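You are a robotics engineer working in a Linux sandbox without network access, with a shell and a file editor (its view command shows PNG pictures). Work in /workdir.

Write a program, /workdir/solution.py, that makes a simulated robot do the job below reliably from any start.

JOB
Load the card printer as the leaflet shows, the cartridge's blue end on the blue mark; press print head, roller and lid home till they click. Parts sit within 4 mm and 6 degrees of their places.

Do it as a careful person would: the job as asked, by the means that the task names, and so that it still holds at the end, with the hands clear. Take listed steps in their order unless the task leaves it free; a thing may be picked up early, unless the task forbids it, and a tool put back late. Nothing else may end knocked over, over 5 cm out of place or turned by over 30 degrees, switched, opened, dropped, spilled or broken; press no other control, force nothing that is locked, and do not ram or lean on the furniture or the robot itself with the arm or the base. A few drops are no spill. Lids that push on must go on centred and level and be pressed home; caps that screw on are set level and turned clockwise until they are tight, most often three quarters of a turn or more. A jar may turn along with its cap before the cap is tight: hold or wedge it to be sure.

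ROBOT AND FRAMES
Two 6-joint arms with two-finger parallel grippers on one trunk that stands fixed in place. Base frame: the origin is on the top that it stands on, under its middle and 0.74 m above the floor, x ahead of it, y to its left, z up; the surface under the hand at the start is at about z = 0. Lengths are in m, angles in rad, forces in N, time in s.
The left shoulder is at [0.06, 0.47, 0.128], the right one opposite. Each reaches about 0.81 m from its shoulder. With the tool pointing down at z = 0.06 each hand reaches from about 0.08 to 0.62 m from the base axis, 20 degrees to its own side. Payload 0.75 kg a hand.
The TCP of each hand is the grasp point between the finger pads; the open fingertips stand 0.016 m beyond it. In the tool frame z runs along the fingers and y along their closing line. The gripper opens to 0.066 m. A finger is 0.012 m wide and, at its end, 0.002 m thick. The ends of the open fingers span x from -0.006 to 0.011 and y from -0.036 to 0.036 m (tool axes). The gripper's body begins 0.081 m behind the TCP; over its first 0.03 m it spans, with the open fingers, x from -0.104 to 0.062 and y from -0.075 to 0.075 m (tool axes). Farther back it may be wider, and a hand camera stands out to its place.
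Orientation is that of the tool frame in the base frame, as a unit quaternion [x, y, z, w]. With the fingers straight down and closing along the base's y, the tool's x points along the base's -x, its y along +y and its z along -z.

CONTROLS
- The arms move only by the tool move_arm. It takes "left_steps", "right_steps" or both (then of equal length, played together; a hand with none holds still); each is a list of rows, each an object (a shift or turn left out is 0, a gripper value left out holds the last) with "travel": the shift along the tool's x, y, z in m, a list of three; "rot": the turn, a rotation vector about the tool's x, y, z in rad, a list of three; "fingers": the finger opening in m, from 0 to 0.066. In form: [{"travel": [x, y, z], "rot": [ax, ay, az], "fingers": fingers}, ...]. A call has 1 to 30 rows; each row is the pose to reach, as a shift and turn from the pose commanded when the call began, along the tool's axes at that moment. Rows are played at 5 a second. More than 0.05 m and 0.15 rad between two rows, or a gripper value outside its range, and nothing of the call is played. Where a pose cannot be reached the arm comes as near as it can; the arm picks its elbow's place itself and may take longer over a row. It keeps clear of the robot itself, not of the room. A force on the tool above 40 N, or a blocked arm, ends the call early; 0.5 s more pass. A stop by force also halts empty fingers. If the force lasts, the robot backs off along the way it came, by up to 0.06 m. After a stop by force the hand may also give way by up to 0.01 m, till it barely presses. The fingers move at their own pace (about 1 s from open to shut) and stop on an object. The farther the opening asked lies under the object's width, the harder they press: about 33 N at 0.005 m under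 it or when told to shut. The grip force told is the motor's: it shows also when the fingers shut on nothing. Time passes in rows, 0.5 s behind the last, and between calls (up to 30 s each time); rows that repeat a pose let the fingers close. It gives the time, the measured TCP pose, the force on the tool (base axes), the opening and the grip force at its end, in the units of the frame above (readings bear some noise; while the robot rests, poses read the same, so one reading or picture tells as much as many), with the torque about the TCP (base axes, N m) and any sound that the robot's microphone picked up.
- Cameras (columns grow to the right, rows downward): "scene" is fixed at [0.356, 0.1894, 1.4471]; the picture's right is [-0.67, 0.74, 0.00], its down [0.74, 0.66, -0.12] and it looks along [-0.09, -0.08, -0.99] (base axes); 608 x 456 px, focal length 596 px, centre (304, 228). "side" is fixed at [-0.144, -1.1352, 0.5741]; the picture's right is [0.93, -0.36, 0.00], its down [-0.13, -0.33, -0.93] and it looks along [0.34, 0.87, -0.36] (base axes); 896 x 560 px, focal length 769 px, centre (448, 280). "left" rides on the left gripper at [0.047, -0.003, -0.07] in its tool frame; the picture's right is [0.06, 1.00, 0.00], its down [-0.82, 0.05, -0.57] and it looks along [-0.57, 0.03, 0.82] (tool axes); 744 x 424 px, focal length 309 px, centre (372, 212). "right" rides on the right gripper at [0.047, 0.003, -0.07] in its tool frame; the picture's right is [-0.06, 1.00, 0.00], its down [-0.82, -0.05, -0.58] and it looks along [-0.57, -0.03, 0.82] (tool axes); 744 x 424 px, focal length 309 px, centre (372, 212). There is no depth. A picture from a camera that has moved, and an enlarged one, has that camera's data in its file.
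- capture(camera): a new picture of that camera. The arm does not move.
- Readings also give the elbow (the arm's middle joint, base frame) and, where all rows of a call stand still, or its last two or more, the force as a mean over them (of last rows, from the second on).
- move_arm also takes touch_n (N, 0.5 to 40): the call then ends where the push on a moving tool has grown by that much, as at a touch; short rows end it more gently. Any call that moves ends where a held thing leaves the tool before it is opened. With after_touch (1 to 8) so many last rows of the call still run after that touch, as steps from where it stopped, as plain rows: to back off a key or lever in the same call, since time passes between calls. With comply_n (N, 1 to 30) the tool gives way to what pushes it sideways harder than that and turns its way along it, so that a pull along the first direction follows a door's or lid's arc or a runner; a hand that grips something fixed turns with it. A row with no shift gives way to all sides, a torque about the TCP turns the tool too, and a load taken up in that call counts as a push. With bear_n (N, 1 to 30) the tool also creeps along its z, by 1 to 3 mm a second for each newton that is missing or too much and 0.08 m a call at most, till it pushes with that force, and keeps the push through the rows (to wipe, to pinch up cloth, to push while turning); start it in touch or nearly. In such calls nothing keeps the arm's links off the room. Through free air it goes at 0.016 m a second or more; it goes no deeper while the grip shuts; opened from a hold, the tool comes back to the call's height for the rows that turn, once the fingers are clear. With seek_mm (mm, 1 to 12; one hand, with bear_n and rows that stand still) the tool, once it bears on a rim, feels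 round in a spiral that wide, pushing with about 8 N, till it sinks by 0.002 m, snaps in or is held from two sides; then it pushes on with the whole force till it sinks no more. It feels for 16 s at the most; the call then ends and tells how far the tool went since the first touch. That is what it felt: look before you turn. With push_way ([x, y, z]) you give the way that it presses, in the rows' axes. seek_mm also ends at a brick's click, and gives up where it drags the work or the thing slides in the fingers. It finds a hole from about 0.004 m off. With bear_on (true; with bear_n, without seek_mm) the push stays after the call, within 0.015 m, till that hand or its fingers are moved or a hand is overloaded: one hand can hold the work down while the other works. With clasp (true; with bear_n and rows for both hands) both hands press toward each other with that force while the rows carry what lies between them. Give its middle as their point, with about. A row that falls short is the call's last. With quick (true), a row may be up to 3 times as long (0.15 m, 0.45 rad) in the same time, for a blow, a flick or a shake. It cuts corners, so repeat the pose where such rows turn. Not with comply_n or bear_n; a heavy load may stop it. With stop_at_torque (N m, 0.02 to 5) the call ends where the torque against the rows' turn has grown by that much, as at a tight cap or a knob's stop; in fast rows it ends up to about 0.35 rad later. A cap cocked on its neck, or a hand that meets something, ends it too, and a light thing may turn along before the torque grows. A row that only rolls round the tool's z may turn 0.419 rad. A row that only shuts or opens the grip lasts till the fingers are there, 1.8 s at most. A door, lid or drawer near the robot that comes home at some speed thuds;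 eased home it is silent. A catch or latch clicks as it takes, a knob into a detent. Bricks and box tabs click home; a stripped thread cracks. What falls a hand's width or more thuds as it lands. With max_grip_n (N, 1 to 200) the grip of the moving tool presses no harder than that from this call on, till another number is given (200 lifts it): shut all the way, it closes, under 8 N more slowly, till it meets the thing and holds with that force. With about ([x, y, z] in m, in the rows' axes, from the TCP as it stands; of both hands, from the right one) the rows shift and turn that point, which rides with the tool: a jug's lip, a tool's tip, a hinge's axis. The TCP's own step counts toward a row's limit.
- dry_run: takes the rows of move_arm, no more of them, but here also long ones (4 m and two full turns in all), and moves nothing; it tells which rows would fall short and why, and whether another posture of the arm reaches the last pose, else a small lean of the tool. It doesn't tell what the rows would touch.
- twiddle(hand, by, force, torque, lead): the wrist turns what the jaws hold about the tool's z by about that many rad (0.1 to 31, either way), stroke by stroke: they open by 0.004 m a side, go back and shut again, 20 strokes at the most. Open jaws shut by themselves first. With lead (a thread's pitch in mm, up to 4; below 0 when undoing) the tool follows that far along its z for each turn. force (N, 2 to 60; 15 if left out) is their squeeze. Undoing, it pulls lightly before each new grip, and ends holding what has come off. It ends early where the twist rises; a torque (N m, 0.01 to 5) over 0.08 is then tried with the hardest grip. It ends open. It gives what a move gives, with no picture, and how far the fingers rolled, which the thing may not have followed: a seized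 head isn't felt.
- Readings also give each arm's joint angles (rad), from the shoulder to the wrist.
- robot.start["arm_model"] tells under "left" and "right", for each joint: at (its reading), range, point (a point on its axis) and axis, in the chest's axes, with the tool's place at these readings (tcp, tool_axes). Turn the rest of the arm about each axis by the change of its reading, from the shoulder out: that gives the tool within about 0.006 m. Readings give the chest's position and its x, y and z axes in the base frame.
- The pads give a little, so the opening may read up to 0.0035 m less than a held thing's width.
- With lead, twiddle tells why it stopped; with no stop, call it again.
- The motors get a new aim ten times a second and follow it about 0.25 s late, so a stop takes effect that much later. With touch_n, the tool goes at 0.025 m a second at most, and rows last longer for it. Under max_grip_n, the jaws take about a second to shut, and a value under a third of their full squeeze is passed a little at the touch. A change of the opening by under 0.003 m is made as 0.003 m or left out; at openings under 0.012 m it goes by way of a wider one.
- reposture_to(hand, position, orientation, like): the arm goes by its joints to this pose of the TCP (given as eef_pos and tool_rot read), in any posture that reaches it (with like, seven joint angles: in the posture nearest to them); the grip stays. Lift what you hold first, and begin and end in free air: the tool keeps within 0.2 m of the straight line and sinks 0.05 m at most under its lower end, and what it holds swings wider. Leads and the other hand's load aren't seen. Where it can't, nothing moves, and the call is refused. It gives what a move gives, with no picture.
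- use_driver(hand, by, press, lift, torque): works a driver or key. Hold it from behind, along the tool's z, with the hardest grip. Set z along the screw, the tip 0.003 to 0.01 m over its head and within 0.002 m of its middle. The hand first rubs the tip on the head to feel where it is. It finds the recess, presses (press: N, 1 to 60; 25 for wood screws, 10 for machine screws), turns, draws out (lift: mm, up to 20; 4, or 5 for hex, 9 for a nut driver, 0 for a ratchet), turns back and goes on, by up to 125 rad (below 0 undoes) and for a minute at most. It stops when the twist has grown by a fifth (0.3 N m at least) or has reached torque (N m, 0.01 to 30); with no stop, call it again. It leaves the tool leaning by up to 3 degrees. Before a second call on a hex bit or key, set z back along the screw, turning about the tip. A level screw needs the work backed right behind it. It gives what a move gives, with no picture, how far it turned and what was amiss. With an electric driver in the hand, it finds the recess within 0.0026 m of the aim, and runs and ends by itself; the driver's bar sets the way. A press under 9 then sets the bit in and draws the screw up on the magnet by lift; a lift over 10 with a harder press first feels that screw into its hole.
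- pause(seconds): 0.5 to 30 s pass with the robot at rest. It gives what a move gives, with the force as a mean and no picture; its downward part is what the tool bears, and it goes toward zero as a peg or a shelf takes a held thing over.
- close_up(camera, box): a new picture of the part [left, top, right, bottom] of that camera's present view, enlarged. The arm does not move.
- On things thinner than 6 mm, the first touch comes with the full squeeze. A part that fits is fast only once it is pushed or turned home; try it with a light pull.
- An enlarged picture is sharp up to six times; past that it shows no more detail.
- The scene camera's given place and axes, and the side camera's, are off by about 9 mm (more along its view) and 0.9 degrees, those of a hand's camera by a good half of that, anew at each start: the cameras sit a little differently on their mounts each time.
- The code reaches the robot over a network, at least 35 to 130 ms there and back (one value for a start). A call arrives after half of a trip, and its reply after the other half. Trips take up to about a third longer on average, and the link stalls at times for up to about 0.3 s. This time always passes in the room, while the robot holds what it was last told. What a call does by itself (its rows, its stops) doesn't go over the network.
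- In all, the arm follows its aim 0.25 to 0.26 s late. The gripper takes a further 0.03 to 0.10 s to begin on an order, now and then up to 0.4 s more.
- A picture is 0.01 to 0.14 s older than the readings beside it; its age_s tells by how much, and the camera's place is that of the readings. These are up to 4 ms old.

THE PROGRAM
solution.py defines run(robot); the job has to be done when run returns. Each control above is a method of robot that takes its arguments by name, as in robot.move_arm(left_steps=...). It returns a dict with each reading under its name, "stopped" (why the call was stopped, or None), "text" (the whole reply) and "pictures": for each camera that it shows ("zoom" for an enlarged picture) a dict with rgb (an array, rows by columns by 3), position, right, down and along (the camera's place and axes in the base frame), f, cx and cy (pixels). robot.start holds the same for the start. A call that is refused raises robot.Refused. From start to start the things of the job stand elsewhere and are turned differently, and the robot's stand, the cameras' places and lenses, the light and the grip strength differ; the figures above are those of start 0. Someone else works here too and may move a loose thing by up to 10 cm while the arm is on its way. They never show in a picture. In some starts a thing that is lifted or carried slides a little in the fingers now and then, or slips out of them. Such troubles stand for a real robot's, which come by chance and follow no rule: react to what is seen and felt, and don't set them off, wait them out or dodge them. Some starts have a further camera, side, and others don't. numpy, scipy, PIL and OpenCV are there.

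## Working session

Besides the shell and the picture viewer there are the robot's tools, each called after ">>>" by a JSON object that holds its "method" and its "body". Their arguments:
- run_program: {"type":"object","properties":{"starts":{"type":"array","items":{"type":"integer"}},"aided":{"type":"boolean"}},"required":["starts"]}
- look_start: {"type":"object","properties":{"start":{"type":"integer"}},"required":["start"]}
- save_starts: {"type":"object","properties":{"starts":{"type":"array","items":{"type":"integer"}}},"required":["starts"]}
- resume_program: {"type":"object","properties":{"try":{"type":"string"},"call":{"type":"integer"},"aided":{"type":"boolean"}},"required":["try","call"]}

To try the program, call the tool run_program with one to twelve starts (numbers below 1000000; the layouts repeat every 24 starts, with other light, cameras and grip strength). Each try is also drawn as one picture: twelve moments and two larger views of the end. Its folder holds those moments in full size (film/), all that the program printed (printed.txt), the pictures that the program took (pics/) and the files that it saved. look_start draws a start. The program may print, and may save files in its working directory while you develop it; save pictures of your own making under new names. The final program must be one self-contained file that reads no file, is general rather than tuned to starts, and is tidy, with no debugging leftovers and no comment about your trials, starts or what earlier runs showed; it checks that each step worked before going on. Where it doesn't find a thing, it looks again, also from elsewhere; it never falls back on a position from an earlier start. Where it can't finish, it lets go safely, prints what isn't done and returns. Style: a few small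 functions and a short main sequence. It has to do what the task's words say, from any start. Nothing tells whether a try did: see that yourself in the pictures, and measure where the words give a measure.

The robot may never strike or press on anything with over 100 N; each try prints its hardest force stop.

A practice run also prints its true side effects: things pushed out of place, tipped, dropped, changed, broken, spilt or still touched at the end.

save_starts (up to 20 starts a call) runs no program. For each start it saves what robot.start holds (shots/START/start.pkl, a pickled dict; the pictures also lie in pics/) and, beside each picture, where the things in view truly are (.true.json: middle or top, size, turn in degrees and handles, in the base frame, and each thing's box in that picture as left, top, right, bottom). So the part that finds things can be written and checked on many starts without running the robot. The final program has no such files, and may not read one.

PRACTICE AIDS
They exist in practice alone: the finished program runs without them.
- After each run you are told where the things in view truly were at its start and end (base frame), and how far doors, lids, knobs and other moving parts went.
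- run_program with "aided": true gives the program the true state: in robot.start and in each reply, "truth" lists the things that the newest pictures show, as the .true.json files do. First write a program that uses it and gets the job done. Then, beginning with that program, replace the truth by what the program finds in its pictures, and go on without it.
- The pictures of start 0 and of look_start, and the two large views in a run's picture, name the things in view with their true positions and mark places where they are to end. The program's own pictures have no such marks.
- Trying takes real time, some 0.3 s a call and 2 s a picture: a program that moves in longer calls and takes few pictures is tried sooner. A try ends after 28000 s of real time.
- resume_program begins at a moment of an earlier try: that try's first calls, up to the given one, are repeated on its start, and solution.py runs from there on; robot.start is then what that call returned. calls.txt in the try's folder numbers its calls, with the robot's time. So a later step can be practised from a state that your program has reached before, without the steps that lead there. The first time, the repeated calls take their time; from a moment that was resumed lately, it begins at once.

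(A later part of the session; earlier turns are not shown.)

View /workdir/v.png

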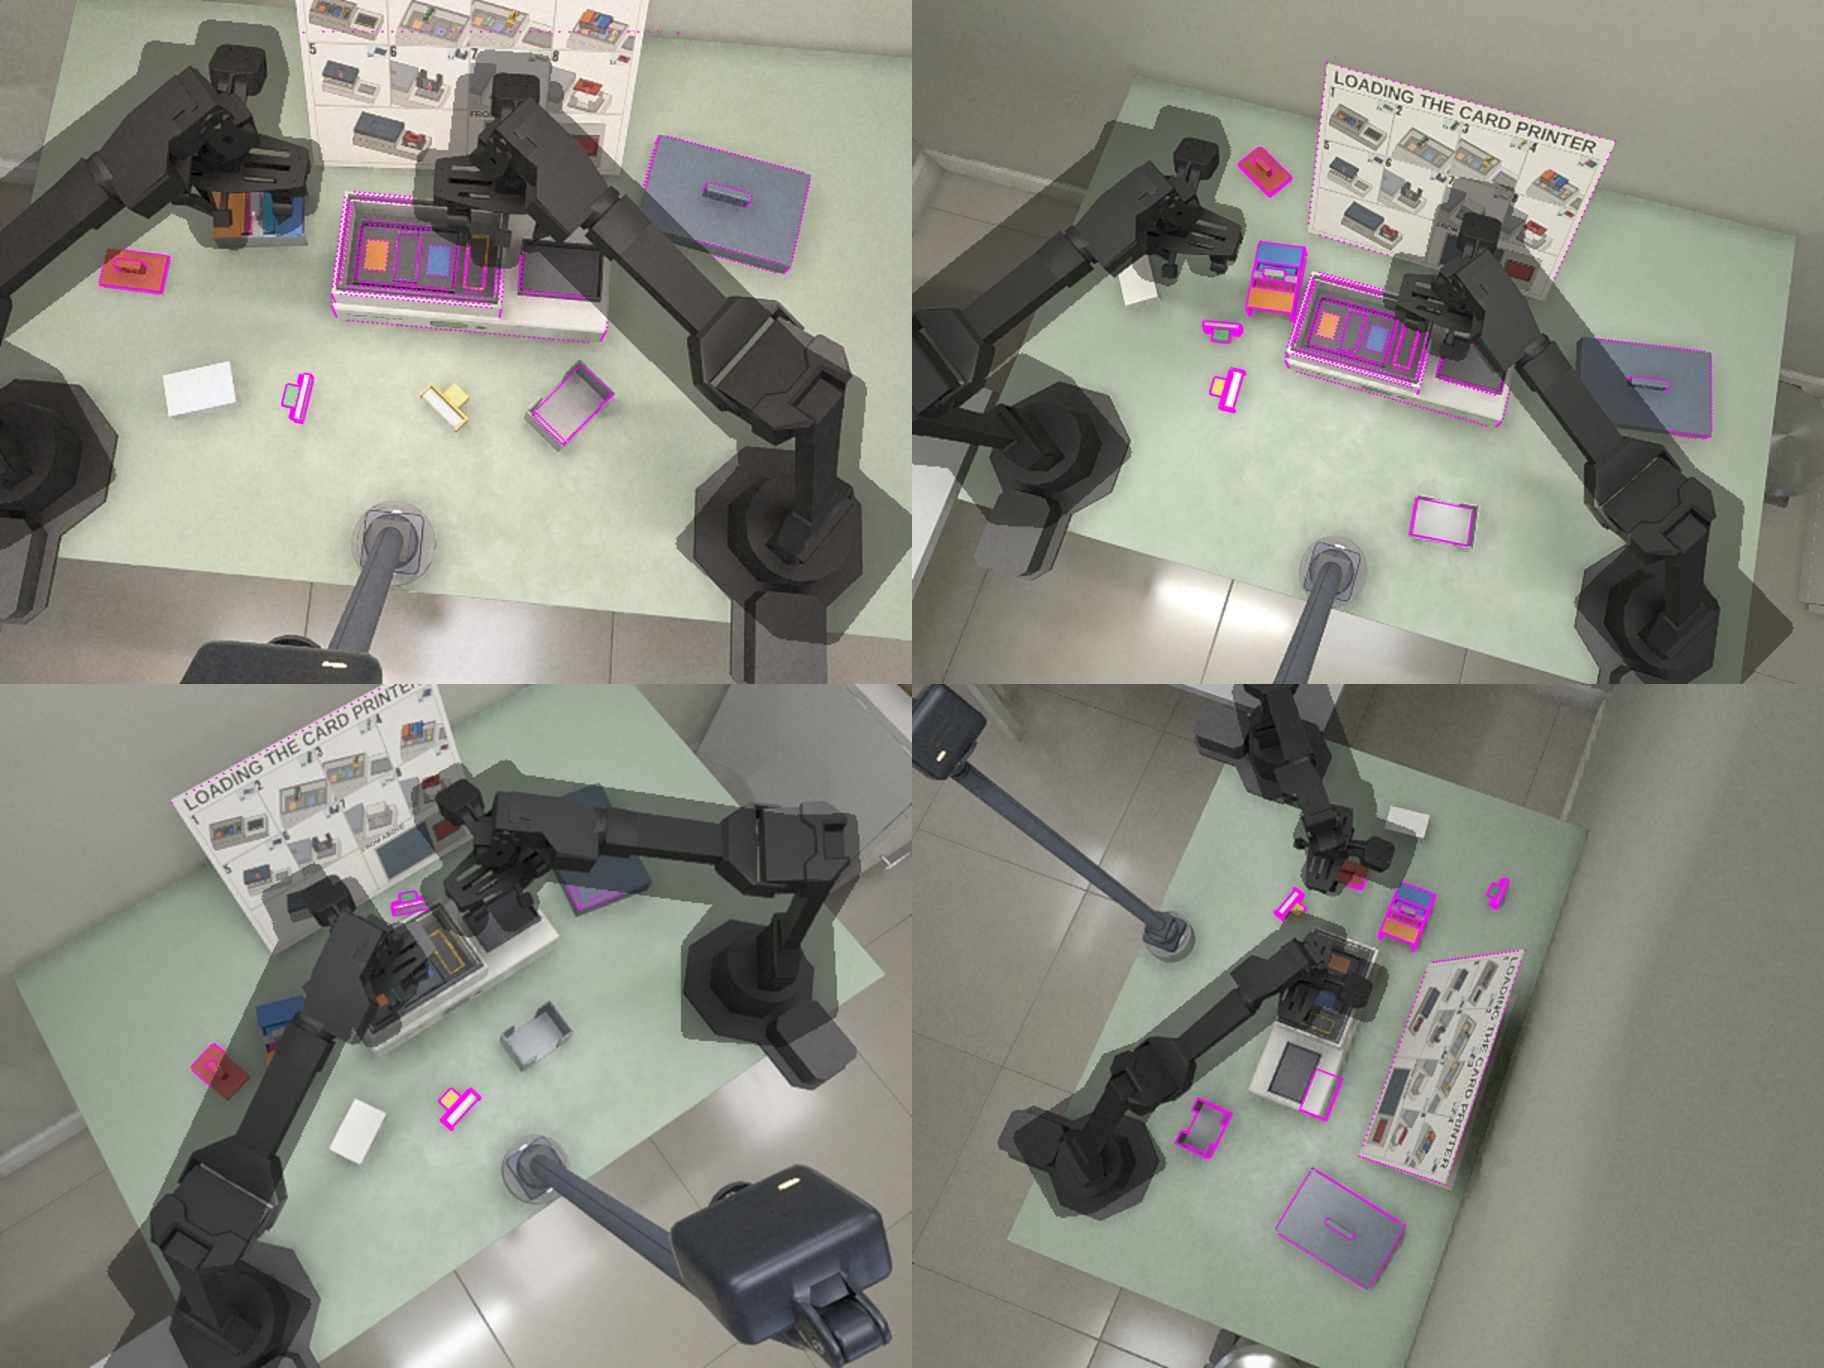

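```bash
cd /workdir && ls && cat src/a_geometry.py src/b_shapes.py
```

```text
__pycache__
ba0.pkl
ba0.py
build.py
cal.py
cal2.py
cal_o.py
cal_p.py
calp.pkl
col.py
core.py
dev.py
grip1.pkl
id1.py
id2.py
id3.py
id4.py
id5.py
id6.py
k0.py
k1.py
k2.py
kc1.pkl
kc1.py
kc2.py
kc3.py
kc4.py
kin.py
lf.py
lib0.py
lst.py
m0.png
m1.png
mont.py
mv1.pkl
mv2.pkl
parts1.pkl
pics
plot.py
runs
shots
solution.py
src
src_old1
start0
t1.pkl
t1.py
t2.py
t3.py
v.png
v1.png
v2.png
vis.py
"""Load the card printer: print head, roller, cartridge, lid, hopper, card pack, weight."""
import itertools

import cv2
import numpy as np
from numpy.linalg import inv, norm
from scipy.spatial.transform import Rotation

MM, DEG = 1e-3, np.pi / 180
EYE = np.eye(4)


# ---------------------------------------------------------------- poses and kinematics

def shift(x=0., y=0., z=0.):
    T = np.eye(4)
    T[:3, 3] = x, y, z
    return T


def turn(axis, angle):
    i, j = (axis + 1) % 3, (axis + 2) % 3
    T = np.eye(4)
    T[i, i] = T[j, j] = np.cos(angle)
    T[j, i] = np.sin(angle)
    T[i, j] = -T[j, i]
    return T


def twist(x):
    T = shift(*x[:3])
    T[:3, :3] = Rotation.from_rotvec(x[3:]).as_matrix()
    return T


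def untwist(T):
    return np.r_[T[:3, 3], Rotation.from_matrix(T[:3, :3]).as_rotvec()]


def gap(A, B):
    """Shift and turn, in base axes, that take pose A to pose B."""
    return np.r_[B[:3, 3] - A[:3, 3], untwist(B @ inv(A))[3:]]


def moved(T, x):
    return shift(*T[:3, 3]) @ twist(x) @ shift(*-T[:3, 3]) @ T


def between(A, B, share):
    return moved(A, gap(A, B) * share)


def spreads(mm, degrees):
    """Three shifts and three turns, from one figure for all or one for each."""
    return np.r_[np.ones(3) * mm * MM, np.ones(3) * degrees * DEG]


def adjoint(T):
    R = T[:3, :3]
    return np.block([[R, np.cross(T[:3, 3], R.T).T], [np.zeros((3, 3)), R]])


def apply(T, points):
    return points @ T[:3, :3].T + T[:3, 3]


def unit(v):
    return v / (norm(v, axis=-1, keepdims=True) + 1e-12)


SIDE = {'left': 1, 'right': -1}
DOWN = turn(1, np.pi)
FLANGE = shift(0.1997) @ turn(1, np.pi / 2)
LOWEST = np.array([-1.0, -1.6, 0.7, -1.9, 0.3, -2.9])
HIGHEST = np.array([2.0, 1.12, 2.75, 1.9, 2.1, 2.9])


def links(side, q):
    steps = (shift(0.06, 0.47 * side, 0.128) @ turn(2, -side * q[0]), turn(1, q[1]),
             shift(0.06, 0, 0.3) @ turn(1, q[2] - np.pi / 2), shift(0.2) @ turn(0, -side * q[3]),
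             shift(0.1) @ turn(1, q[4]), turn(0, -side * q[5]), FLANGE)
    return list(itertools.accumulate(steps, np.matmul))


def tool_pose(side, q):
    return links(side, q)[-1]


def jacobian(side, q):
    """How the joints shift and turn the tool, in base axes about the base's origin."""
    frames = links(side, q)
    axes = np.array([F[:3, k] * (1 if k == 1 else -side) for F, k in zip(frames, (2, 1, 1, 0, 1, 0))])
    return np.vstack([np.cross([F[:3, 3] for F in frames[:6]], axes).T, axes.T])


def joint_angles(side, T):
    """The elbow-up posture for tool pose T; a stretched arm if T is too far."""
    F = T @ inv(FLANGE)
    x, y, z = F[:3, 3] - [0.06, 0.47 * side, 0.128]
    upper, crook = np.hypot(0.06, 0.3), np.arctan2(0.06, 0.3)
    bend = np.arccos(np.clip((x * x + y * y + z * z - upper ** 2 - 0.09) / (0.6 * upper), -1, 1))
    waist, elbow = np.arctan2(y, x), bend + crook
    shoulder = np.arctan2(np.hypot(x, y), z) - np.arctan2(0.3 * np.sin(bend), upper + 0.3 * np.cos(bend)) - crook
    M = (turn(2, waist) @ turn(1, shoulder + elbow - np.pi / 2)).T[:3, :3] @ F[:3, :3]
    return np.array([-side * waist, shoulder, elbow, -side * np.arctan2(M[1, 0], -M[2, 0]),
                     np.arccos(np.clip(M[0, 0], -1, 1)), -side * np.arctan2(M[0, 1], M[0, 2])])


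def corners(x, y, z):
    return MM * np.array(list(itertools.product(x, y, z)), float)


def wedge(*ends):
    """Eight corners of a piece of finger from its two ends: z, x and y of the inner side, x and y of the outer."""
    return MM * np.array([(x, y, z) for z, *sides in ends for xs, y in (sides[:2], sides[2:]) for x in xs])


PAD = shift(3.5 * MM, 0, 13 * MM)
KNUCKLE, ROOT = (-36, (-20, 27), 5, (-12, 19), 24.5), (-52, (-25, 32), 2, (-17, 24), 27)
FINGER = [wedge((15.7, (-1.5, 8.5), 0, (-1.5, 8.5), 2), KNUCKLE), wedge(KNUCKLE, ROOT),
          wedge(ROOT, (-78, (-25, 30), 2, (-17, 22), 27))]
HAND = [corners((-22, 22), (-76, 76), (-106, -76)), corners((20, 63), (-15, 15), (-102, -72)),
        corners((-112, -20), (-28, 28), (-145, -85)), corners((-32, 32), (-38, 38), (-230, -100))]
LIMBS = [(0, corners((-75, 75), (-75, 75), (-128, 25))), (1, corners((-25, 45), (-30, 30), (0, 325))),
         (2, corners((-30, 290), (-35, 35), (-28, 28)))]


def finger_pieces(width):
    return [(piece + [0, width / 2, 0]) * [1, g, 1] for piece in FINGER for g in (-1, 1)]


def arm_pieces(side, q, width):
    """The whole arm as convex pieces of eight corners."""
    frames = links(side, q)
    return ([apply(frames[-1], piece) for piece in finger_pieces(width) + HAND]
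            + [apply(frames[i], piece) for i, piece in LIMBS])
# ---------------------------------------------------------------- what the things look like

# Bounds on log(red / green), log(green / blue) and log(brightness / the table's), after white balance.
COLOURS = {
    'table': ((-0.30, -0.05), (0.03, 0.28), (-0.9, 0.6)),
    'green': ((-3.0, -0.42), (0.18, 3.0), (-3, 3)),
    'yellow': ((-0.08, 0.33), (0.55, 4.0), (-3, 3)),
    'orange': ((0.32, 0.95), (0.38, 4.0), (-3, 3)),
    'red': ((0.45, 3.0), (-0.15, 0.36), (-3, 3)),
    'blue': ((-1.2, -0.2), (-2.0, -0.3), (-3, 3)),
    'slate': ((-0.36, -0.05), (-0.34, -0.08), (-1.5, 0.15)),
    'white': ((-0.05, 0.12), (-0.1, 0.14), (-0.25, 3)),
    'grey': ((-0.09, 0.12), (-0.14, 0.08), (-1.6, 0.5)),
    'dark': ((-0.12, 0.12), (-0.16, 0.10), (-3, -0.3)),
}
ANY, BEHIND = len(COLOURS), len(COLOURS) + 1
TINT = {name: i for i, name in enumerate(COLOURS)} | {None: ANY}


def span(half, middle=0):
    return middle - half, middle + half


class Shape:
    """A thing as coloured boxes, with points every `pitch` along its edges. Sizes are given in mm."""

    def __init__(self, pitch):
        self.pitch, self.edges = pitch, np.zeros((0, 14))
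        self.boxes, self.tints = np.zeros((0, 2, 3)), []

    def edge(self, a, b, faces=(0, 0, 1, 0, 0, 1), radius=0, weight=1):
        a, b = np.array(a, float), np.array(b, float)
        n = max(1, round(norm(b - a) / self.pitch))
        points = a + (0.04 + 0.92 * (np.arange(n)[:, None] + 0.5) / n) * (b - a)
        rest = np.tile(np.r_[unit(b - a), faces, radius * MM, weight], (n, 1))
        self.edges = np.vstack([self.edges, np.hstack([points * MM, rest])])

    def rectangle(self, x, y, z, weight=1):
        corners = [(x[0], y[0], z), (x[1], y[0], z), (x[1], y[1], z), (x[0], y[1], z)]
        for i in range(4):
            self.edge(corners[i - 1], corners[i], weight=weight)

    def box(self, x, y, z, colour=None):
        self.boxes = np.concatenate([self.boxes, np.sort([x, y, z]).T[None] * MM])
        self.tints.append(TINT[colour])

    def block(self, x, y, z, colour=None, radius=0, joined='', weight=1):
        """A box with its edges, but for those of the faces in `joined` (x, y, z: low; X, Y, Z: high)."""
        self.box(x, y, z, colour)
        ends, axes = np.sort([x, y, z]), np.eye(3)
        for k, a, b in itertools.product(range(3), (0, 1), (0, 1)):
            i, j = (k + 1) % 3, (k + 2) % 3
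            if 'xyzXYZ'[i + 3 * a] not in joined and 'xyzXYZ'[j + 3 * b] not in joined:
                p = axes[i] * ends[i, a] + axes[j] * ends[j, b]
                faces = np.r_[axes[i] * (2 * a - 1), axes[j] * (2 * b - 1)]
                self.edge(p + axes[k] * ends[k, 0], p + axes[k] * ends[k, 1], faces, radius, weight)

    def walls(self, y, hx, hy, thick, z, colour):
        for g in (-1, 1):
            self.box((g * hx, g * (hx + thick)), span(hy + thick, y), z, colour)
            self.box(span(hx + thick), (y + g * hy, y + g * (hy + thick)), z, colour)

    def socket(self, y, hx, hy, z, thick, colour):
        """A low frame with a bevel inside; z holds the heights of its foot, bevel and top."""
        self.walls(y, hx, hy, thick, z[:2], colour)
        self.walls(y, hx + thick - 1, hy + thick - 1, 1, z[1:], colour)
        for grow, height, weight in ((0, z[0], 1), (0, z[1], 0.5), (thick, z[0], 1), (thick, z[2], 1)):
            self.rectangle(span(hx + grow), span(hy + grow, y), height, weight)

    def bounds(self):
        return np.array([self.boxes[:, 0].min(0), self.boxes[:, 1].max(0)])

    def outline(self, eye):
        """Edge points as seen from `eye`: on the rounded edge, on the sharp one, direction, weight."""
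        sharp, along, n1, n2 = (self.edges[:, i:i + 3] for i in (0, 3, 6, 9))
        radius, weight = self.edges[:, 12:13], self.edges[:, 13]
        sight = unit(eye - sharp)
        a, b = (n1 * sight).sum(1), (n2 * sight).sum(1)
        out = unit(np.cross(along, sight))
        out = np.where((a * b < 0)[:, None], out * np.sign((out * (n1 + n2)).sum(1))[:, None], unit(n1 + n2))
        crease = np.where(a * b < 0, 1, np.clip(1 - radius[:, 0] / (2 * MM), 0, 1))
        return sharp + radius * (out - n1 - n2), sharp, along, weight * crease * (np.maximum(a, b) > 0)

    def cast(self, eye, points, grow=0.):
        """For rays from `eye`: where each first meets a box (1 is at its point), and that box's colour."""
        slope = 1 / (points - eye + 1e-12)
        near, far = -np.inf, np.inf
        for k in range(3):
            a = (self.boxes[:, 0, k] - grow - eye[k]) * slope[:, k:k + 1]
            b = (self.boxes[:, 1, k] + grow - eye[k]) * slope[:, k:k + 1]
            near, far = np.maximum(near, np.minimum(a, b)), np.minimum(far, np.maximum(a, b))
        near = np.where((near < far) & (far > 0), near, np.inf)
        first = near.min(1)
        return first, np.where(np.isinf(first), BEHIND, np.array(self.tints)[near.argmin(1)])


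FLOOR, BAY, HEAD_Y, ROLLER_Y, TRAY_Y = 60.6, 65, 85, -3, -110


def printer_shape():
    s = Shape(7)
    s.block(span(75), span(175), (2, 60), 'white', 8, weight=0.3)
    s.block(span(68), span(104, BAY), (60, 98.5), joined='z')
    s.boxes, s.tints = s.boxes[:1], s.tints[:1]
    s.walls(BAY, 58, 94, 10, (60, 98.5), 'white')
    s.walls(BAY, 58, 94, 4.1, (98.5, 105), 'dark')
    s.walls(BAY, 58, 94, 6.1, (98.5, 99), 'dark')
    s.box(span(58), span(94, BAY), (60, FLOOR), 'dark')
    s.box(span(32), span(48, TRAY_Y), (60, 60.3), 'dark')
    for grow, z in ((0, 98.5), (0, 105), (4.1, 105), (6.1, 98.5)):
        s.rectangle(span(58 + grow), span(94 + grow, BAY), z, 0.5)
    for y, colour in ((HEAD_Y - 40, 'blue'), (HEAD_Y + 40, 'orange')):
        s.box(span(20), span(14, y), (60, FLOOR + 0.3), colour)
        s.rectangle(span(20), span(14, y), FLOOR + 0.3, 3)
    s.socket(HEAD_Y, 30.5, 12.5, (FLOOR, 64.5, 67.8), 3.1, 'green')
    s.socket(ROLLER_Y, 33.5, 10.5, (FLOOR, 64.5, 67.8), 3.1, 'yellow')
    s.socket(HEAD_Y, 38.5, 60.5, (FLOOR, 67.7, 72), 3.1, 'dark')
    s.socket(TRAY_Y, 31.6, 47.6, (60.2, 66, 72), 3.1, 'dark')
    return s


def head_shape():
    s = Shape(2.5)
    s.block(span(12), span(30), (0, 9), None, 0.5)
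    s.block(span(6), span(14), (7, 29), 'green', 2, 'z', 2)
    for y in (-27, -23, -19, 19, 23, 27):
        s.block(span(10), span(0.8, y), (9, 14.2), joined='z', weight=0.3)
    return s


def roller_shape():
    s = Shape(2.5)
    s.block(span(10), span(33), (18.7, 21.8), 'yellow', 0.6)
    s.block(span(6), span(14), (20, 43.8), 'yellow', 2, 'z')
    for g in (-1, 1):
        s.block(span(10), (30 * g, 33 * g), (0, 18.7), 'yellow', 0.6, 'Z')
        s.box(span(5.5 + 1.8 * g), span(30), span(5.5 - 1.8 * g, 9.4))
        for k in (-1, 1):
            s.edge((8 * g, -29, 9.4 + 8 * k), (8 * g, 29, 9.4 + 8 * k), (g, 0, 0, 0, 0, k), 8, 0.4)
    return s


def cartridge_shape():
    s = Shape(4)
    for g, colour in ((-1, 'blue'), (1, 'orange')):
        s.block((35 * g, 38 * g), span(60), (0, 38), None, 0.8, weight=0.6)
        s.block(span(38), (22 * g, 58 * g), (38, 41), colour, 0.8)
    s.block(span(38), span(7), (38, 41), 'grey', 0.8)
    s.block(span(17), span(6), (39, 62), 'grey', 2, 'z')
    s.box(span(35), span(52), (12, 35))
    return s


def plate_shape(x, y, thick, radius, tab, top, colour, pitch):
    s = Shape(pitch)
    s.block(span(x), span(y), (0, thick), colour, radius)
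    if tab:
        s.block(span(6), span(tab), (thick - 2, top), colour, 2, 'z')
    return s


def hopper_shape():
    s = Shape(4)
    s.block(span(31), span(47), (0, 3), 'grey', joined='yY')
    for g, k in itertools.product((-1, 1), (-1, 1)):
        s.block((28 * k, 31 * k), (22 * g, 47 * g), (0, 50), 'grey', joined='yY'[g > 0] + 'Z')
        s.block((30.3 * k, 31 * k), (22 * g, 47 * g), (50, 56), 'grey', joined='Xx'[k > 0] + 'z')
    for g in (-1, 1):
        s.block(span(31), (44 * g, 47 * g), (0, 50), 'grey', joined='Yy'[g > 0] + 'Z')
        s.block(span(31), (46.3 * g, 47 * g), (50, 56), 'grey', joined='Yy'[g > 0] + 'z')
        s.edge((-28, 44 * g, 3), (28, 44 * g, 3))
    return s


def fingers_shape(width):
    s = Shape(2)
    s.box(span(1), span(1), (-80, -79))
    for g in (-1, 1):
        for a, b, weight in (((8.5, 0, 15.7), (-1.4, 0, 15.7), 3), ((-1.4, 0, 15.7), (-17.4, 4.4, -30), 1),
                             ((8.5, 1.9, 15.7), (16.7, 19.7, -25), 1)):
            s.edge(*(np.add([a, b], [0, width / MM / 2, 0]) * [1, g, 1]), (0, 0, -1, 0, 0, -1), weight=weight)
    return s


def leaflet_shape():
    s = Shape(12)
    s.block(span(150), span(210), (-2, 0), 'white', joined='z')
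    return s


SHAPES = {'printer': printer_shape(), 'head': head_shape(), 'roller': roller_shape(), 'cartridge': cartridge_shape(),
          'lid': plate_shape(68, 104, 32, 0.1, 30, 56, 'slate', 6), 'hopper': hopper_shape(),
          'pack': plate_shape(27, 43, 30, 0.4, 0, 0, 'white', 4),
          'weight': plate_shape(26, 42, 10, 1.5, 18, 34, 'red', 4), 'leaflet': leaflet_shape()}

# The ways in which each thing rests on a level top, and the colour by which it is first picked out.
RESTS = {name: [EYE] for name in SHAPES} | {
    'head': [shift(z=12 * MM) @ turn(1, 90 * DEG), EYE], 'roller': [shift(z=10 * MM) @ turn(1, 90 * DEG), EYE],
    'leaflet': [shift(z=0.133) @ turn(1, -60 * DEG)]}
KEY_COLOUR = {'printer': None, 'leaflet': None, 'lid': 'slate', 'cartridge': 'blue', 'weight': 'red',
              'roller': 'yellow', 'head': 'green', 'pack': 'white', 'hopper': 'grey'}
POLE = corners((-120, 48), (-50, 50), (0, 450))
```

```bash
cd /workdir && cat src/c_vision.py src/d_belief.py
```

```text
# ---------------------------------------------------------------- finding things in pictures

def table_colour(rgb, fallback):
    r, g, b = pixels = rgb[::3, ::3].reshape(-1, 3).T.astype(float)
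    green = (g > 1.035 * r) & (g < 1.3 * r) & (g > 1.1 * b) & (g < 1.4 * b) & (g > 70) & (g < 245)
    return np.median(pixels[:, green], axis=1) if green.mean() > 0.06 else fallback


class View:
    """One picture of the named camera, made ready for matching. `free` marks what nothing hides."""

    def __init__(self, camera, rgb, f, centre, table, free=None):
        self.camera, self.rgb, self.f, self.centre, self.table = camera, rgb, f, np.array(centre), table
        self.free = np.ones(rgb.shape[:2], np.uint8) if free is None else free
        smooth = cv2.GaussianBlur(rgb.astype(np.float32), (0, 0), 0.7)
        self.tone = np.sqrt(smooth / 255 + 0.02)
        gains = np.array([0.87, 1, 0.89]) * table[1] / table
        r, g, b = np.log(np.where(smooth.min(2, keepdims=True) > 235, 255, smooth * gains) + 10).transpose(2, 0, 1)
        cues = (r - g, g - b, (r + g + b) / 3 - np.log(0.92 * table[1] + 10))
        self.colours = np.ones((BEHIND + 1,) + g.shape, np.float32)
        for layer, bounds in zip(self.colours, COLOURS.values()):
            for cue, (low, high), soft in zip(cues, bounds, (0.07, 0.07, 0.25)):
                layer *= np.clip(0.7 + np.minimum(cue - low, high - cue) / soft, 0, 1)
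        self.smaller = {}

    def pixels(self, points):
        return self.centre + self.f * points[..., :2] / np.maximum(points[..., 2:], 1e-3)

    def rays(self, uv):
        return np.concatenate([(uv - self.centre) / self.f, np.ones_like(uv[..., :1])], -1)

    def at(self, uv):
        h, w = self.free.shape
        return np.round(uv[..., 1]).astype(int).clip(0, h - 1), np.round(uv[..., 0]).astype(int).clip(0, w - 1)

    def shows(self, uv, hidden_too=False):
        inside = (uv > 2).all(-1) & (uv < np.array(self.free.shape[::-1]) - 3).all(-1)
        return inside & (hidden_too | (self.free[self.at(uv)] > 0))

    def blank(self, points, grow=3):
        """Mark the outline of these points (camera frame) as hidden."""
        ahead, behind = points[points[:, 2] > 0.005], points[points[:, 2] <= 0.005]
        if len(ahead) == 0:
            return
        cuts = [a + (b - a) * (a[2] - 0.005) / (a[2] - b[2]) for a in ahead for b in behind]
        hull = cv2.convexHull(self.pixels(np.array([*ahead, *cuts])).clip(-30000, 30000).astype(np.int32))
        cv2.fillConvexPoly(self.free, hull, 0)
        cv2.polylines(self.free, [hull], True, 0, 2 * grow)

    def shrunk(self, k):
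        """This view at 1/k of its size, with a map of edges for each of eight directions."""
        if k not in self.smaller:
            h, w = np.array(self.free.shape) // k
            rgb, free = (cv2.resize(a[:h * k, :w * k], (w, h), interpolation=cv2.INTER_AREA)
                         for a in (self.rgb, self.free))
            small = View(self.camera, rgb, self.f / k, (self.centre + 0.5) / k - 0.5, self.table, free)
            gx, gy = cv2.Sobel(small.tone, -1, 1, 0) / 4, cv2.Sobel(small.tone, -1, 0, 1) / 4
            slopes = [norm(gx * np.cos(a) + gy * np.sin(a), axis=2) for a in np.arange(8) * np.pi / 8]
            clear = [(slopes[i] - slopes[i - 4] - 0.01).clip(0).astype(np.float32) for i in range(8)]
            small.edges = [cv2.GaussianBlur(cv2.dilate(g / (g + 0.04), np.ones((3, 3))), (0, 0), 0.8) for g in clear]
            self.smaller[k] = small
        return self.smaller[k]


def seen_edges(shape, view, M, others=(), whole=False):
    """The shape's edge points that show at pose M (camera frame): points, pixels, normals, weights."""
    eye = inv(M)[:3, 3]
    points, sharp, along, weight = shape.outline(eye)
    ahead = apply(M, points)
    uv = view.pixels(ahead)
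    k = np.flatnonzero((weight > 0) & (ahead[:, 2] > 0.02) & (whole | view.shows(uv)))
    k = k[shape.cast(eye, sharp[k], -0.25 * MM)[0] > 1]
    for other, B in others:
        k = k[other.cast(inv(B)[:3, 3], apply(inv(B), ahead[k]), MM)[0] > 1]
    step = unit(view.pixels(apply(M, points[k] + along[k] * MM)) - uv[k])
    return points[k], uv[k], step[:, ::-1] * [-1, 1], weight[k]


def tints_at(shape, view, M, uv):
    return shape.cast(inv(M)[:3, 3], apply(inv(M), view.rays(uv)))[1]


def edge_candidates(shape, view, M, uv, normal, reach):
    """Across each edge point: the offsets (pixels) of the likeliest edges in the picture, and how likely they are."""
    steps = np.arange(-reach - 2, reach + 3)
    line = uv[:, None] + steps[:, None] * normal[:, None]
    beside = normal[:, None, ::-1] * [2, -2]
    tone = sum(cv2.remap(view.tone, (line + k * beside).astype(np.float32), None, cv2.INTER_LINEAR,
                         borderMode=cv2.BORDER_REPLICATE) for k in (-1, 0, 1)) / 3
    slope = norm(tone[:, 2:] - tone[:, :-2], axis=2)
    before, here, after = slope[:, :-2], slope[:, 1:-1], slope[:, 2:]
    peak = (here >= before) & (here > after)
    offsets = steps[2:-2] + peak * 0.5 * (after - before) / np.maximum(2 * here - before - after, 1e-6)
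    a, b = (tints_at(shape, view, M, uv + k * normal)[:, None] for k in (-2, 2))
    rows, columns = view.at(line)
    like_a, like_b = view.colours[a, rows, columns], view.colours[b, rows, columns]
    side_a = np.where((a >= ANY) & (b < ANY), 1 - 0.8 * like_b[:, :-4], like_a[:, :-4])
    side_b = np.where((b >= ANY) & (a < ANY), 1 - 0.8 * like_a[:, 4:], like_b[:, 4:])
    likely = peak * ((here - 0.012) / (here + 0.03)).clip(0) * (0.35 + 0.65 * side_a) * (0.35 + 0.65 * side_b)
    best = np.argsort(-likely, axis=1)[:, :5]
    return np.take_along_axis(offsets, best, 1), np.take_along_axis(likely, best, 1), np.where(a == b, 0.5, 1)[:, 0]


def fit(shape, view, M, doubt, others, reaches):
    """Lay the shape's edges on the picture's, from pose M (camera frame) with covariance `doubt` (own axes).

    Gives the pose, a score and the information that the picture holds on the pose.
    """
    prior, stiff, random = M, inv(doubt), np.random.default_rng(0)
    for reach in reaches:
        points, uv, normal, weight = seen_edges(shape, view, M, others)
        if len(points) < 12:
            return M, 0., 0 * stiff
        offsets, likely, worth = edge_candidates(shape, view, M, uv, normal, reach)
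        weight = weight * worth
        ahead = apply(M, points)
        push = np.c_[normal, -(normal * ahead[:, :2]).sum(1) / ahead[:, 2]] * view.f / ahead[:, 2:] @ M[:3, :3]
        J, away = np.c_[push, np.cross(points, push)], untwist(inv(prior) @ M)
        weight *= min(1, 60 / weight.sum())
        spread = np.linalg.cholesky(inv(J.T @ J / len(J) * 6 / (0.45 * reach) ** 2 + stiff))
        x = random.normal(size=(40 if reach > 3 else 1, 6)) @ spread.T
        x[0] = 0
        for blur in np.r_[np.geomspace(max(0.25 * reach, 0.8), 0.8, 7), 0.8]:
            match = likely * np.exp(-0.5 * ((offsets - (x @ J.T)[..., None]) / blur) ** 2)
            share = weight[:, None] * match / (match.sum(2, keepdims=True) + 0.15) / blur ** 2
            H = (J.T * share.sum(2)[:, None]) @ J + stiff
            x = np.linalg.solve(H, ((share * offsets).sum(2) @ J - stiff @ away)[..., None])[..., 0]
        best = np.argmax(np.log(match.sum(2) + 0.15) @ weight - 0.5 * ((x + away) @ stiff * (x + away)).sum(1))
        M = M @ twist(x[best])
    return M, match[best].max(1) @ weight / weight.sum(), H[best] - stiff


def apparent_size(shape, view, M):
    return min(norm(np.diff(shape.bounds(), axis=0)) * view.f / norm(apply(M, shape.bounds().mean(0))), 500)


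def slide(shape, view, M, radius, others=(), behind='table'):
    """Slide the shape's picture at pose M by up to `radius` (m at its distance): the best score and pixel shift."""
    k = max(1, int(apparent_size(shape, view, M) / 70))
    small = view.shrunk(k)
    r = int(min(radius * small.f / max(apply(M, shape.bounds().mean(0))[2], 0.05), 60)) + 1
    _, uv, normal, weight = seen_edges(shape, small, M, others, True)
    near = np.flatnonzero((uv > -r).all(1) & (uv < np.array(small.free.shape[::-1]) + r).all(1))
    uv, normal, weight = (a[near[::1 + len(near) // 300]] for a in (uv, normal, weight))
    if len(uv) < 12:
        return -1., np.zeros(2)
    spots = np.vstack([uv + s * normal for s in (-2.5, 2.5)] + [uv[::2] + s * normal[::2] for s in (-7, 7)])
    tints = tints_at(shape, small, M, spots)
    tints[tints == BEHIND] = TINT[behind]
    bins = np.round(np.arctan2(normal[:, 1], normal[:, 0]) / np.pi * 8).astype(int) % 8
    layers = [(small.edges[b], uv[bins == b], weight[bins == b] / weight.sum(), 0.3) for b in set(bins)]
    groups = set(tints) - {ANY}
    layers += [(small.colours[t], spots[tints == t], np.full((tints == t).sum(), 1 / (tints == t).sum() / len(groups)),
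                0.5 if t == TINT[behind] else 0.25) for t in groups]
    low = np.floor(spots.min(0)).astype(int) - r - 1
    extent = tuple(int(v) for v in np.ceil(spots.max(0)).astype(int) + r + 2 - low)
    window = np.float32([[1, 0, -low[0]], [0, 1, -low[1]]])
    free = cv2.warpAffine(small.free, window, extent) > 0
    total = 0
    for layer, where, share, unseen in layers:
        layer = np.where(free, cv2.warpAffine(layer, window, extent), np.float32(unseen))
        for (u, v), s in zip(np.round(where).astype(int) - low - r, share.astype(np.float32)):
            total = total + s * layer[v:v + 2 * r + 1, u:u + 2 * r + 1]
    v, u = np.unravel_index(total.argmax(), total.shape)
    return total[v, u] / 2, k * np.array([u - r, v - r], float)


def nudged(shape, view, M, doubt, by):
    """The likeliest pose whose picture lies `by` pixels from that of pose M."""
    middle = shape.bounds().mean(0)
    goal = view.pixels(apply(M, middle)) + by
    for _ in range(2):
        here = view.pixels(apply(M, middle))
        J = np.array([view.pixels(apply(M @ twist(x), middle)) - here for x in np.eye(6) * 1e-5]).T * 1e5
        M = M @ twist(doubt @ J.T @ np.linalg.solve(J @ doubt @ J.T + np.eye(2), goal - here))
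    return M


def search(shape, view, guesses, doubt, others=(), behind='table', keep=3):
    """The best match near any of the guessed poses (camera frame): its score, pose and information."""
    middle = shift(*shape.bounds().mean(0))
    lever = adjoint(inv(middle))[:3]
    radius = 2 * np.sqrt(np.linalg.eigvalsh(lever @ doubt @ lever.T)[-1])
    slid = sorted((slide(shape, view, M, radius, others, behind) + (M,) for M in guesses), key=lambda s: -s[0])
    best = (0., guesses[0], np.zeros((6, 6)))
    for _, by, M in slid[:keep]:
        reach = int(np.clip(apparent_size(shape, view, M) / 18, 4, 14))
        M, edges, information = fit(shape, view, nudged(shape, view, M, doubt, by), doubt, others, (reach, reach, 4, 3))
        score = 0.5 * edges + 0.5 * slide(shape, view, M, 0, others, behind)[0]
        if score > best[0]:
            best = (score, M, information)
    return best
# ---------------------------------------------------------------- where everything is

class Belief:
    """A Kalman filter over a tree of frames: the things, the cameras, and the errors of the arms' readings."""

    SLACK, BLUR = spreads(0.7, 0.15), spreads(0.4, 0.2)

    def __init__(self):
        self.parent, self.local, self.slot, self.readings, self.offsets = {}, {}, {}, {}, {}
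        self.P = np.zeros((0, 0))

    def put(self, name, parent, local, sigma):
        """Set a frame anew in its parent; `sigma` holds its doubt in the parent's axes."""
        if name not in self.slot:
            self.slot[name], self.P = slice(len(self.P), len(self.P) + 6), np.pad(self.P, (0, 6))
        k, axes = self.slot[name], np.kron(np.eye(2), local[:3, :3])
        self.parent[name], self.local[name] = parent, local
        self.P[k], self.P[:, k] = 0, 0
        self.P[k, k] = axes.T @ np.diag(np.square(sigma)) @ axes

    def add_arm(self, hand, q, camera):
        self.put(hand + ' base', None, EYE, spreads((5, 4, 2), 0.2))
        self.put(hand + ' joints', None, EYE, [0.018, 0.008, 0.01, 0.045, 0.025, 0.035])
        self.put(hand, hand + ' base', EYE, self.SLACK)
        self.put(hand + ' camera', hand, inv(tool_pose(SIDE[hand], q)) @ camera, spreads(4.5, 0.5))
        self.readings[hand], self.offsets[hand] = q, np.zeros(6)

    def read(self, hand, q):
        """Take new joint readings; what was known of the hand's slack fades with the way gone."""
        kept, k = np.exp(-norm(q - self.readings[hand]) / 0.6), self.slot[hand]
        self.readings[hand], self.local[hand] = q, twist(kept * untwist(self.local[hand]))
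        self.P[k] *= kept
        self.P[:, k] *= kept
        self.P[k, k] += np.diag((1 - kept ** 2) * self.SLACK ** 2)

    def locate(self, name):
        """A frame's pose in the base frame, and how the errors shift and turn it there."""
        if name is None:
            return EYE, np.zeros((6, len(self.P)))
        T, G = self.locate(self.parent[name])
        if name in SIDE:
            q = self.readings[name] + self.offsets[name]
            G[:, self.slot[name + ' joints']] = adjoint(T) @ jacobian(SIDE[name], q)
            T = T @ tool_pose(SIDE[name], q)
        T = T @ self.local[name]
        G[:, self.slot[name]] = adjoint(T)
        return T, G

    def pose(self, name):
        return self.locate(name)[0]

    def relate(self, name, frame):
        """A frame's pose in another, and how the errors move it there, in its own axes."""
        (T, G), (C, F) = self.locate(name), self.locate(frame)
        return inv(C) @ T, adjoint(inv(T)) @ (G - F)

    def expect(self, name, frame):
        M, J = self.relate(name, frame)
        return M, J @ self.P @ J.T

    def learn(self, name, camera, M, information, limit=30):
        """Take in a pose that a camera saw, unless it is too unlikely."""
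        expected, J = self.relate(name, camera)
        news = untwist(inv(expected) @ M)
        blur = np.diag(self.BLUR ** 2 + (0.05 * np.repeat([norm(news[:3]), norm(news[3:])], 3)) ** 2)
        W = information @ inv(np.eye(6) + (blur + J @ self.P @ J.T) @ information)
        self.surprise = news @ W @ news
        if self.surprise > limit:
            return False
        gain = self.P @ J.T @ W
        self.P = self.P - gain @ J @ self.P
        self.P, change = (self.P + self.P.T) / 2, gain @ news
        for frame, k in self.slot.items():
            self.local[frame] = self.local[frame] @ twist(change[k])
        for hand in SIDE:
            self.offsets[hand] = self.offsets[hand] + change[self.slot[hand + ' joints']]
        return True

    def posture(self, hand, T):
        """The joint readings at which the tool is truly at T."""
        T = inv(self.local[hand + ' base']) @ T @ inv(self.local[hand])
        return joint_angles(SIDE[hand], T) - self.offsets[hand]

    def tool(self, hand, q):
        return self.local[hand + ' base'] @ tool_pose(SIDE[hand], q + self.offsets[hand]) @ self.local[hand]
```

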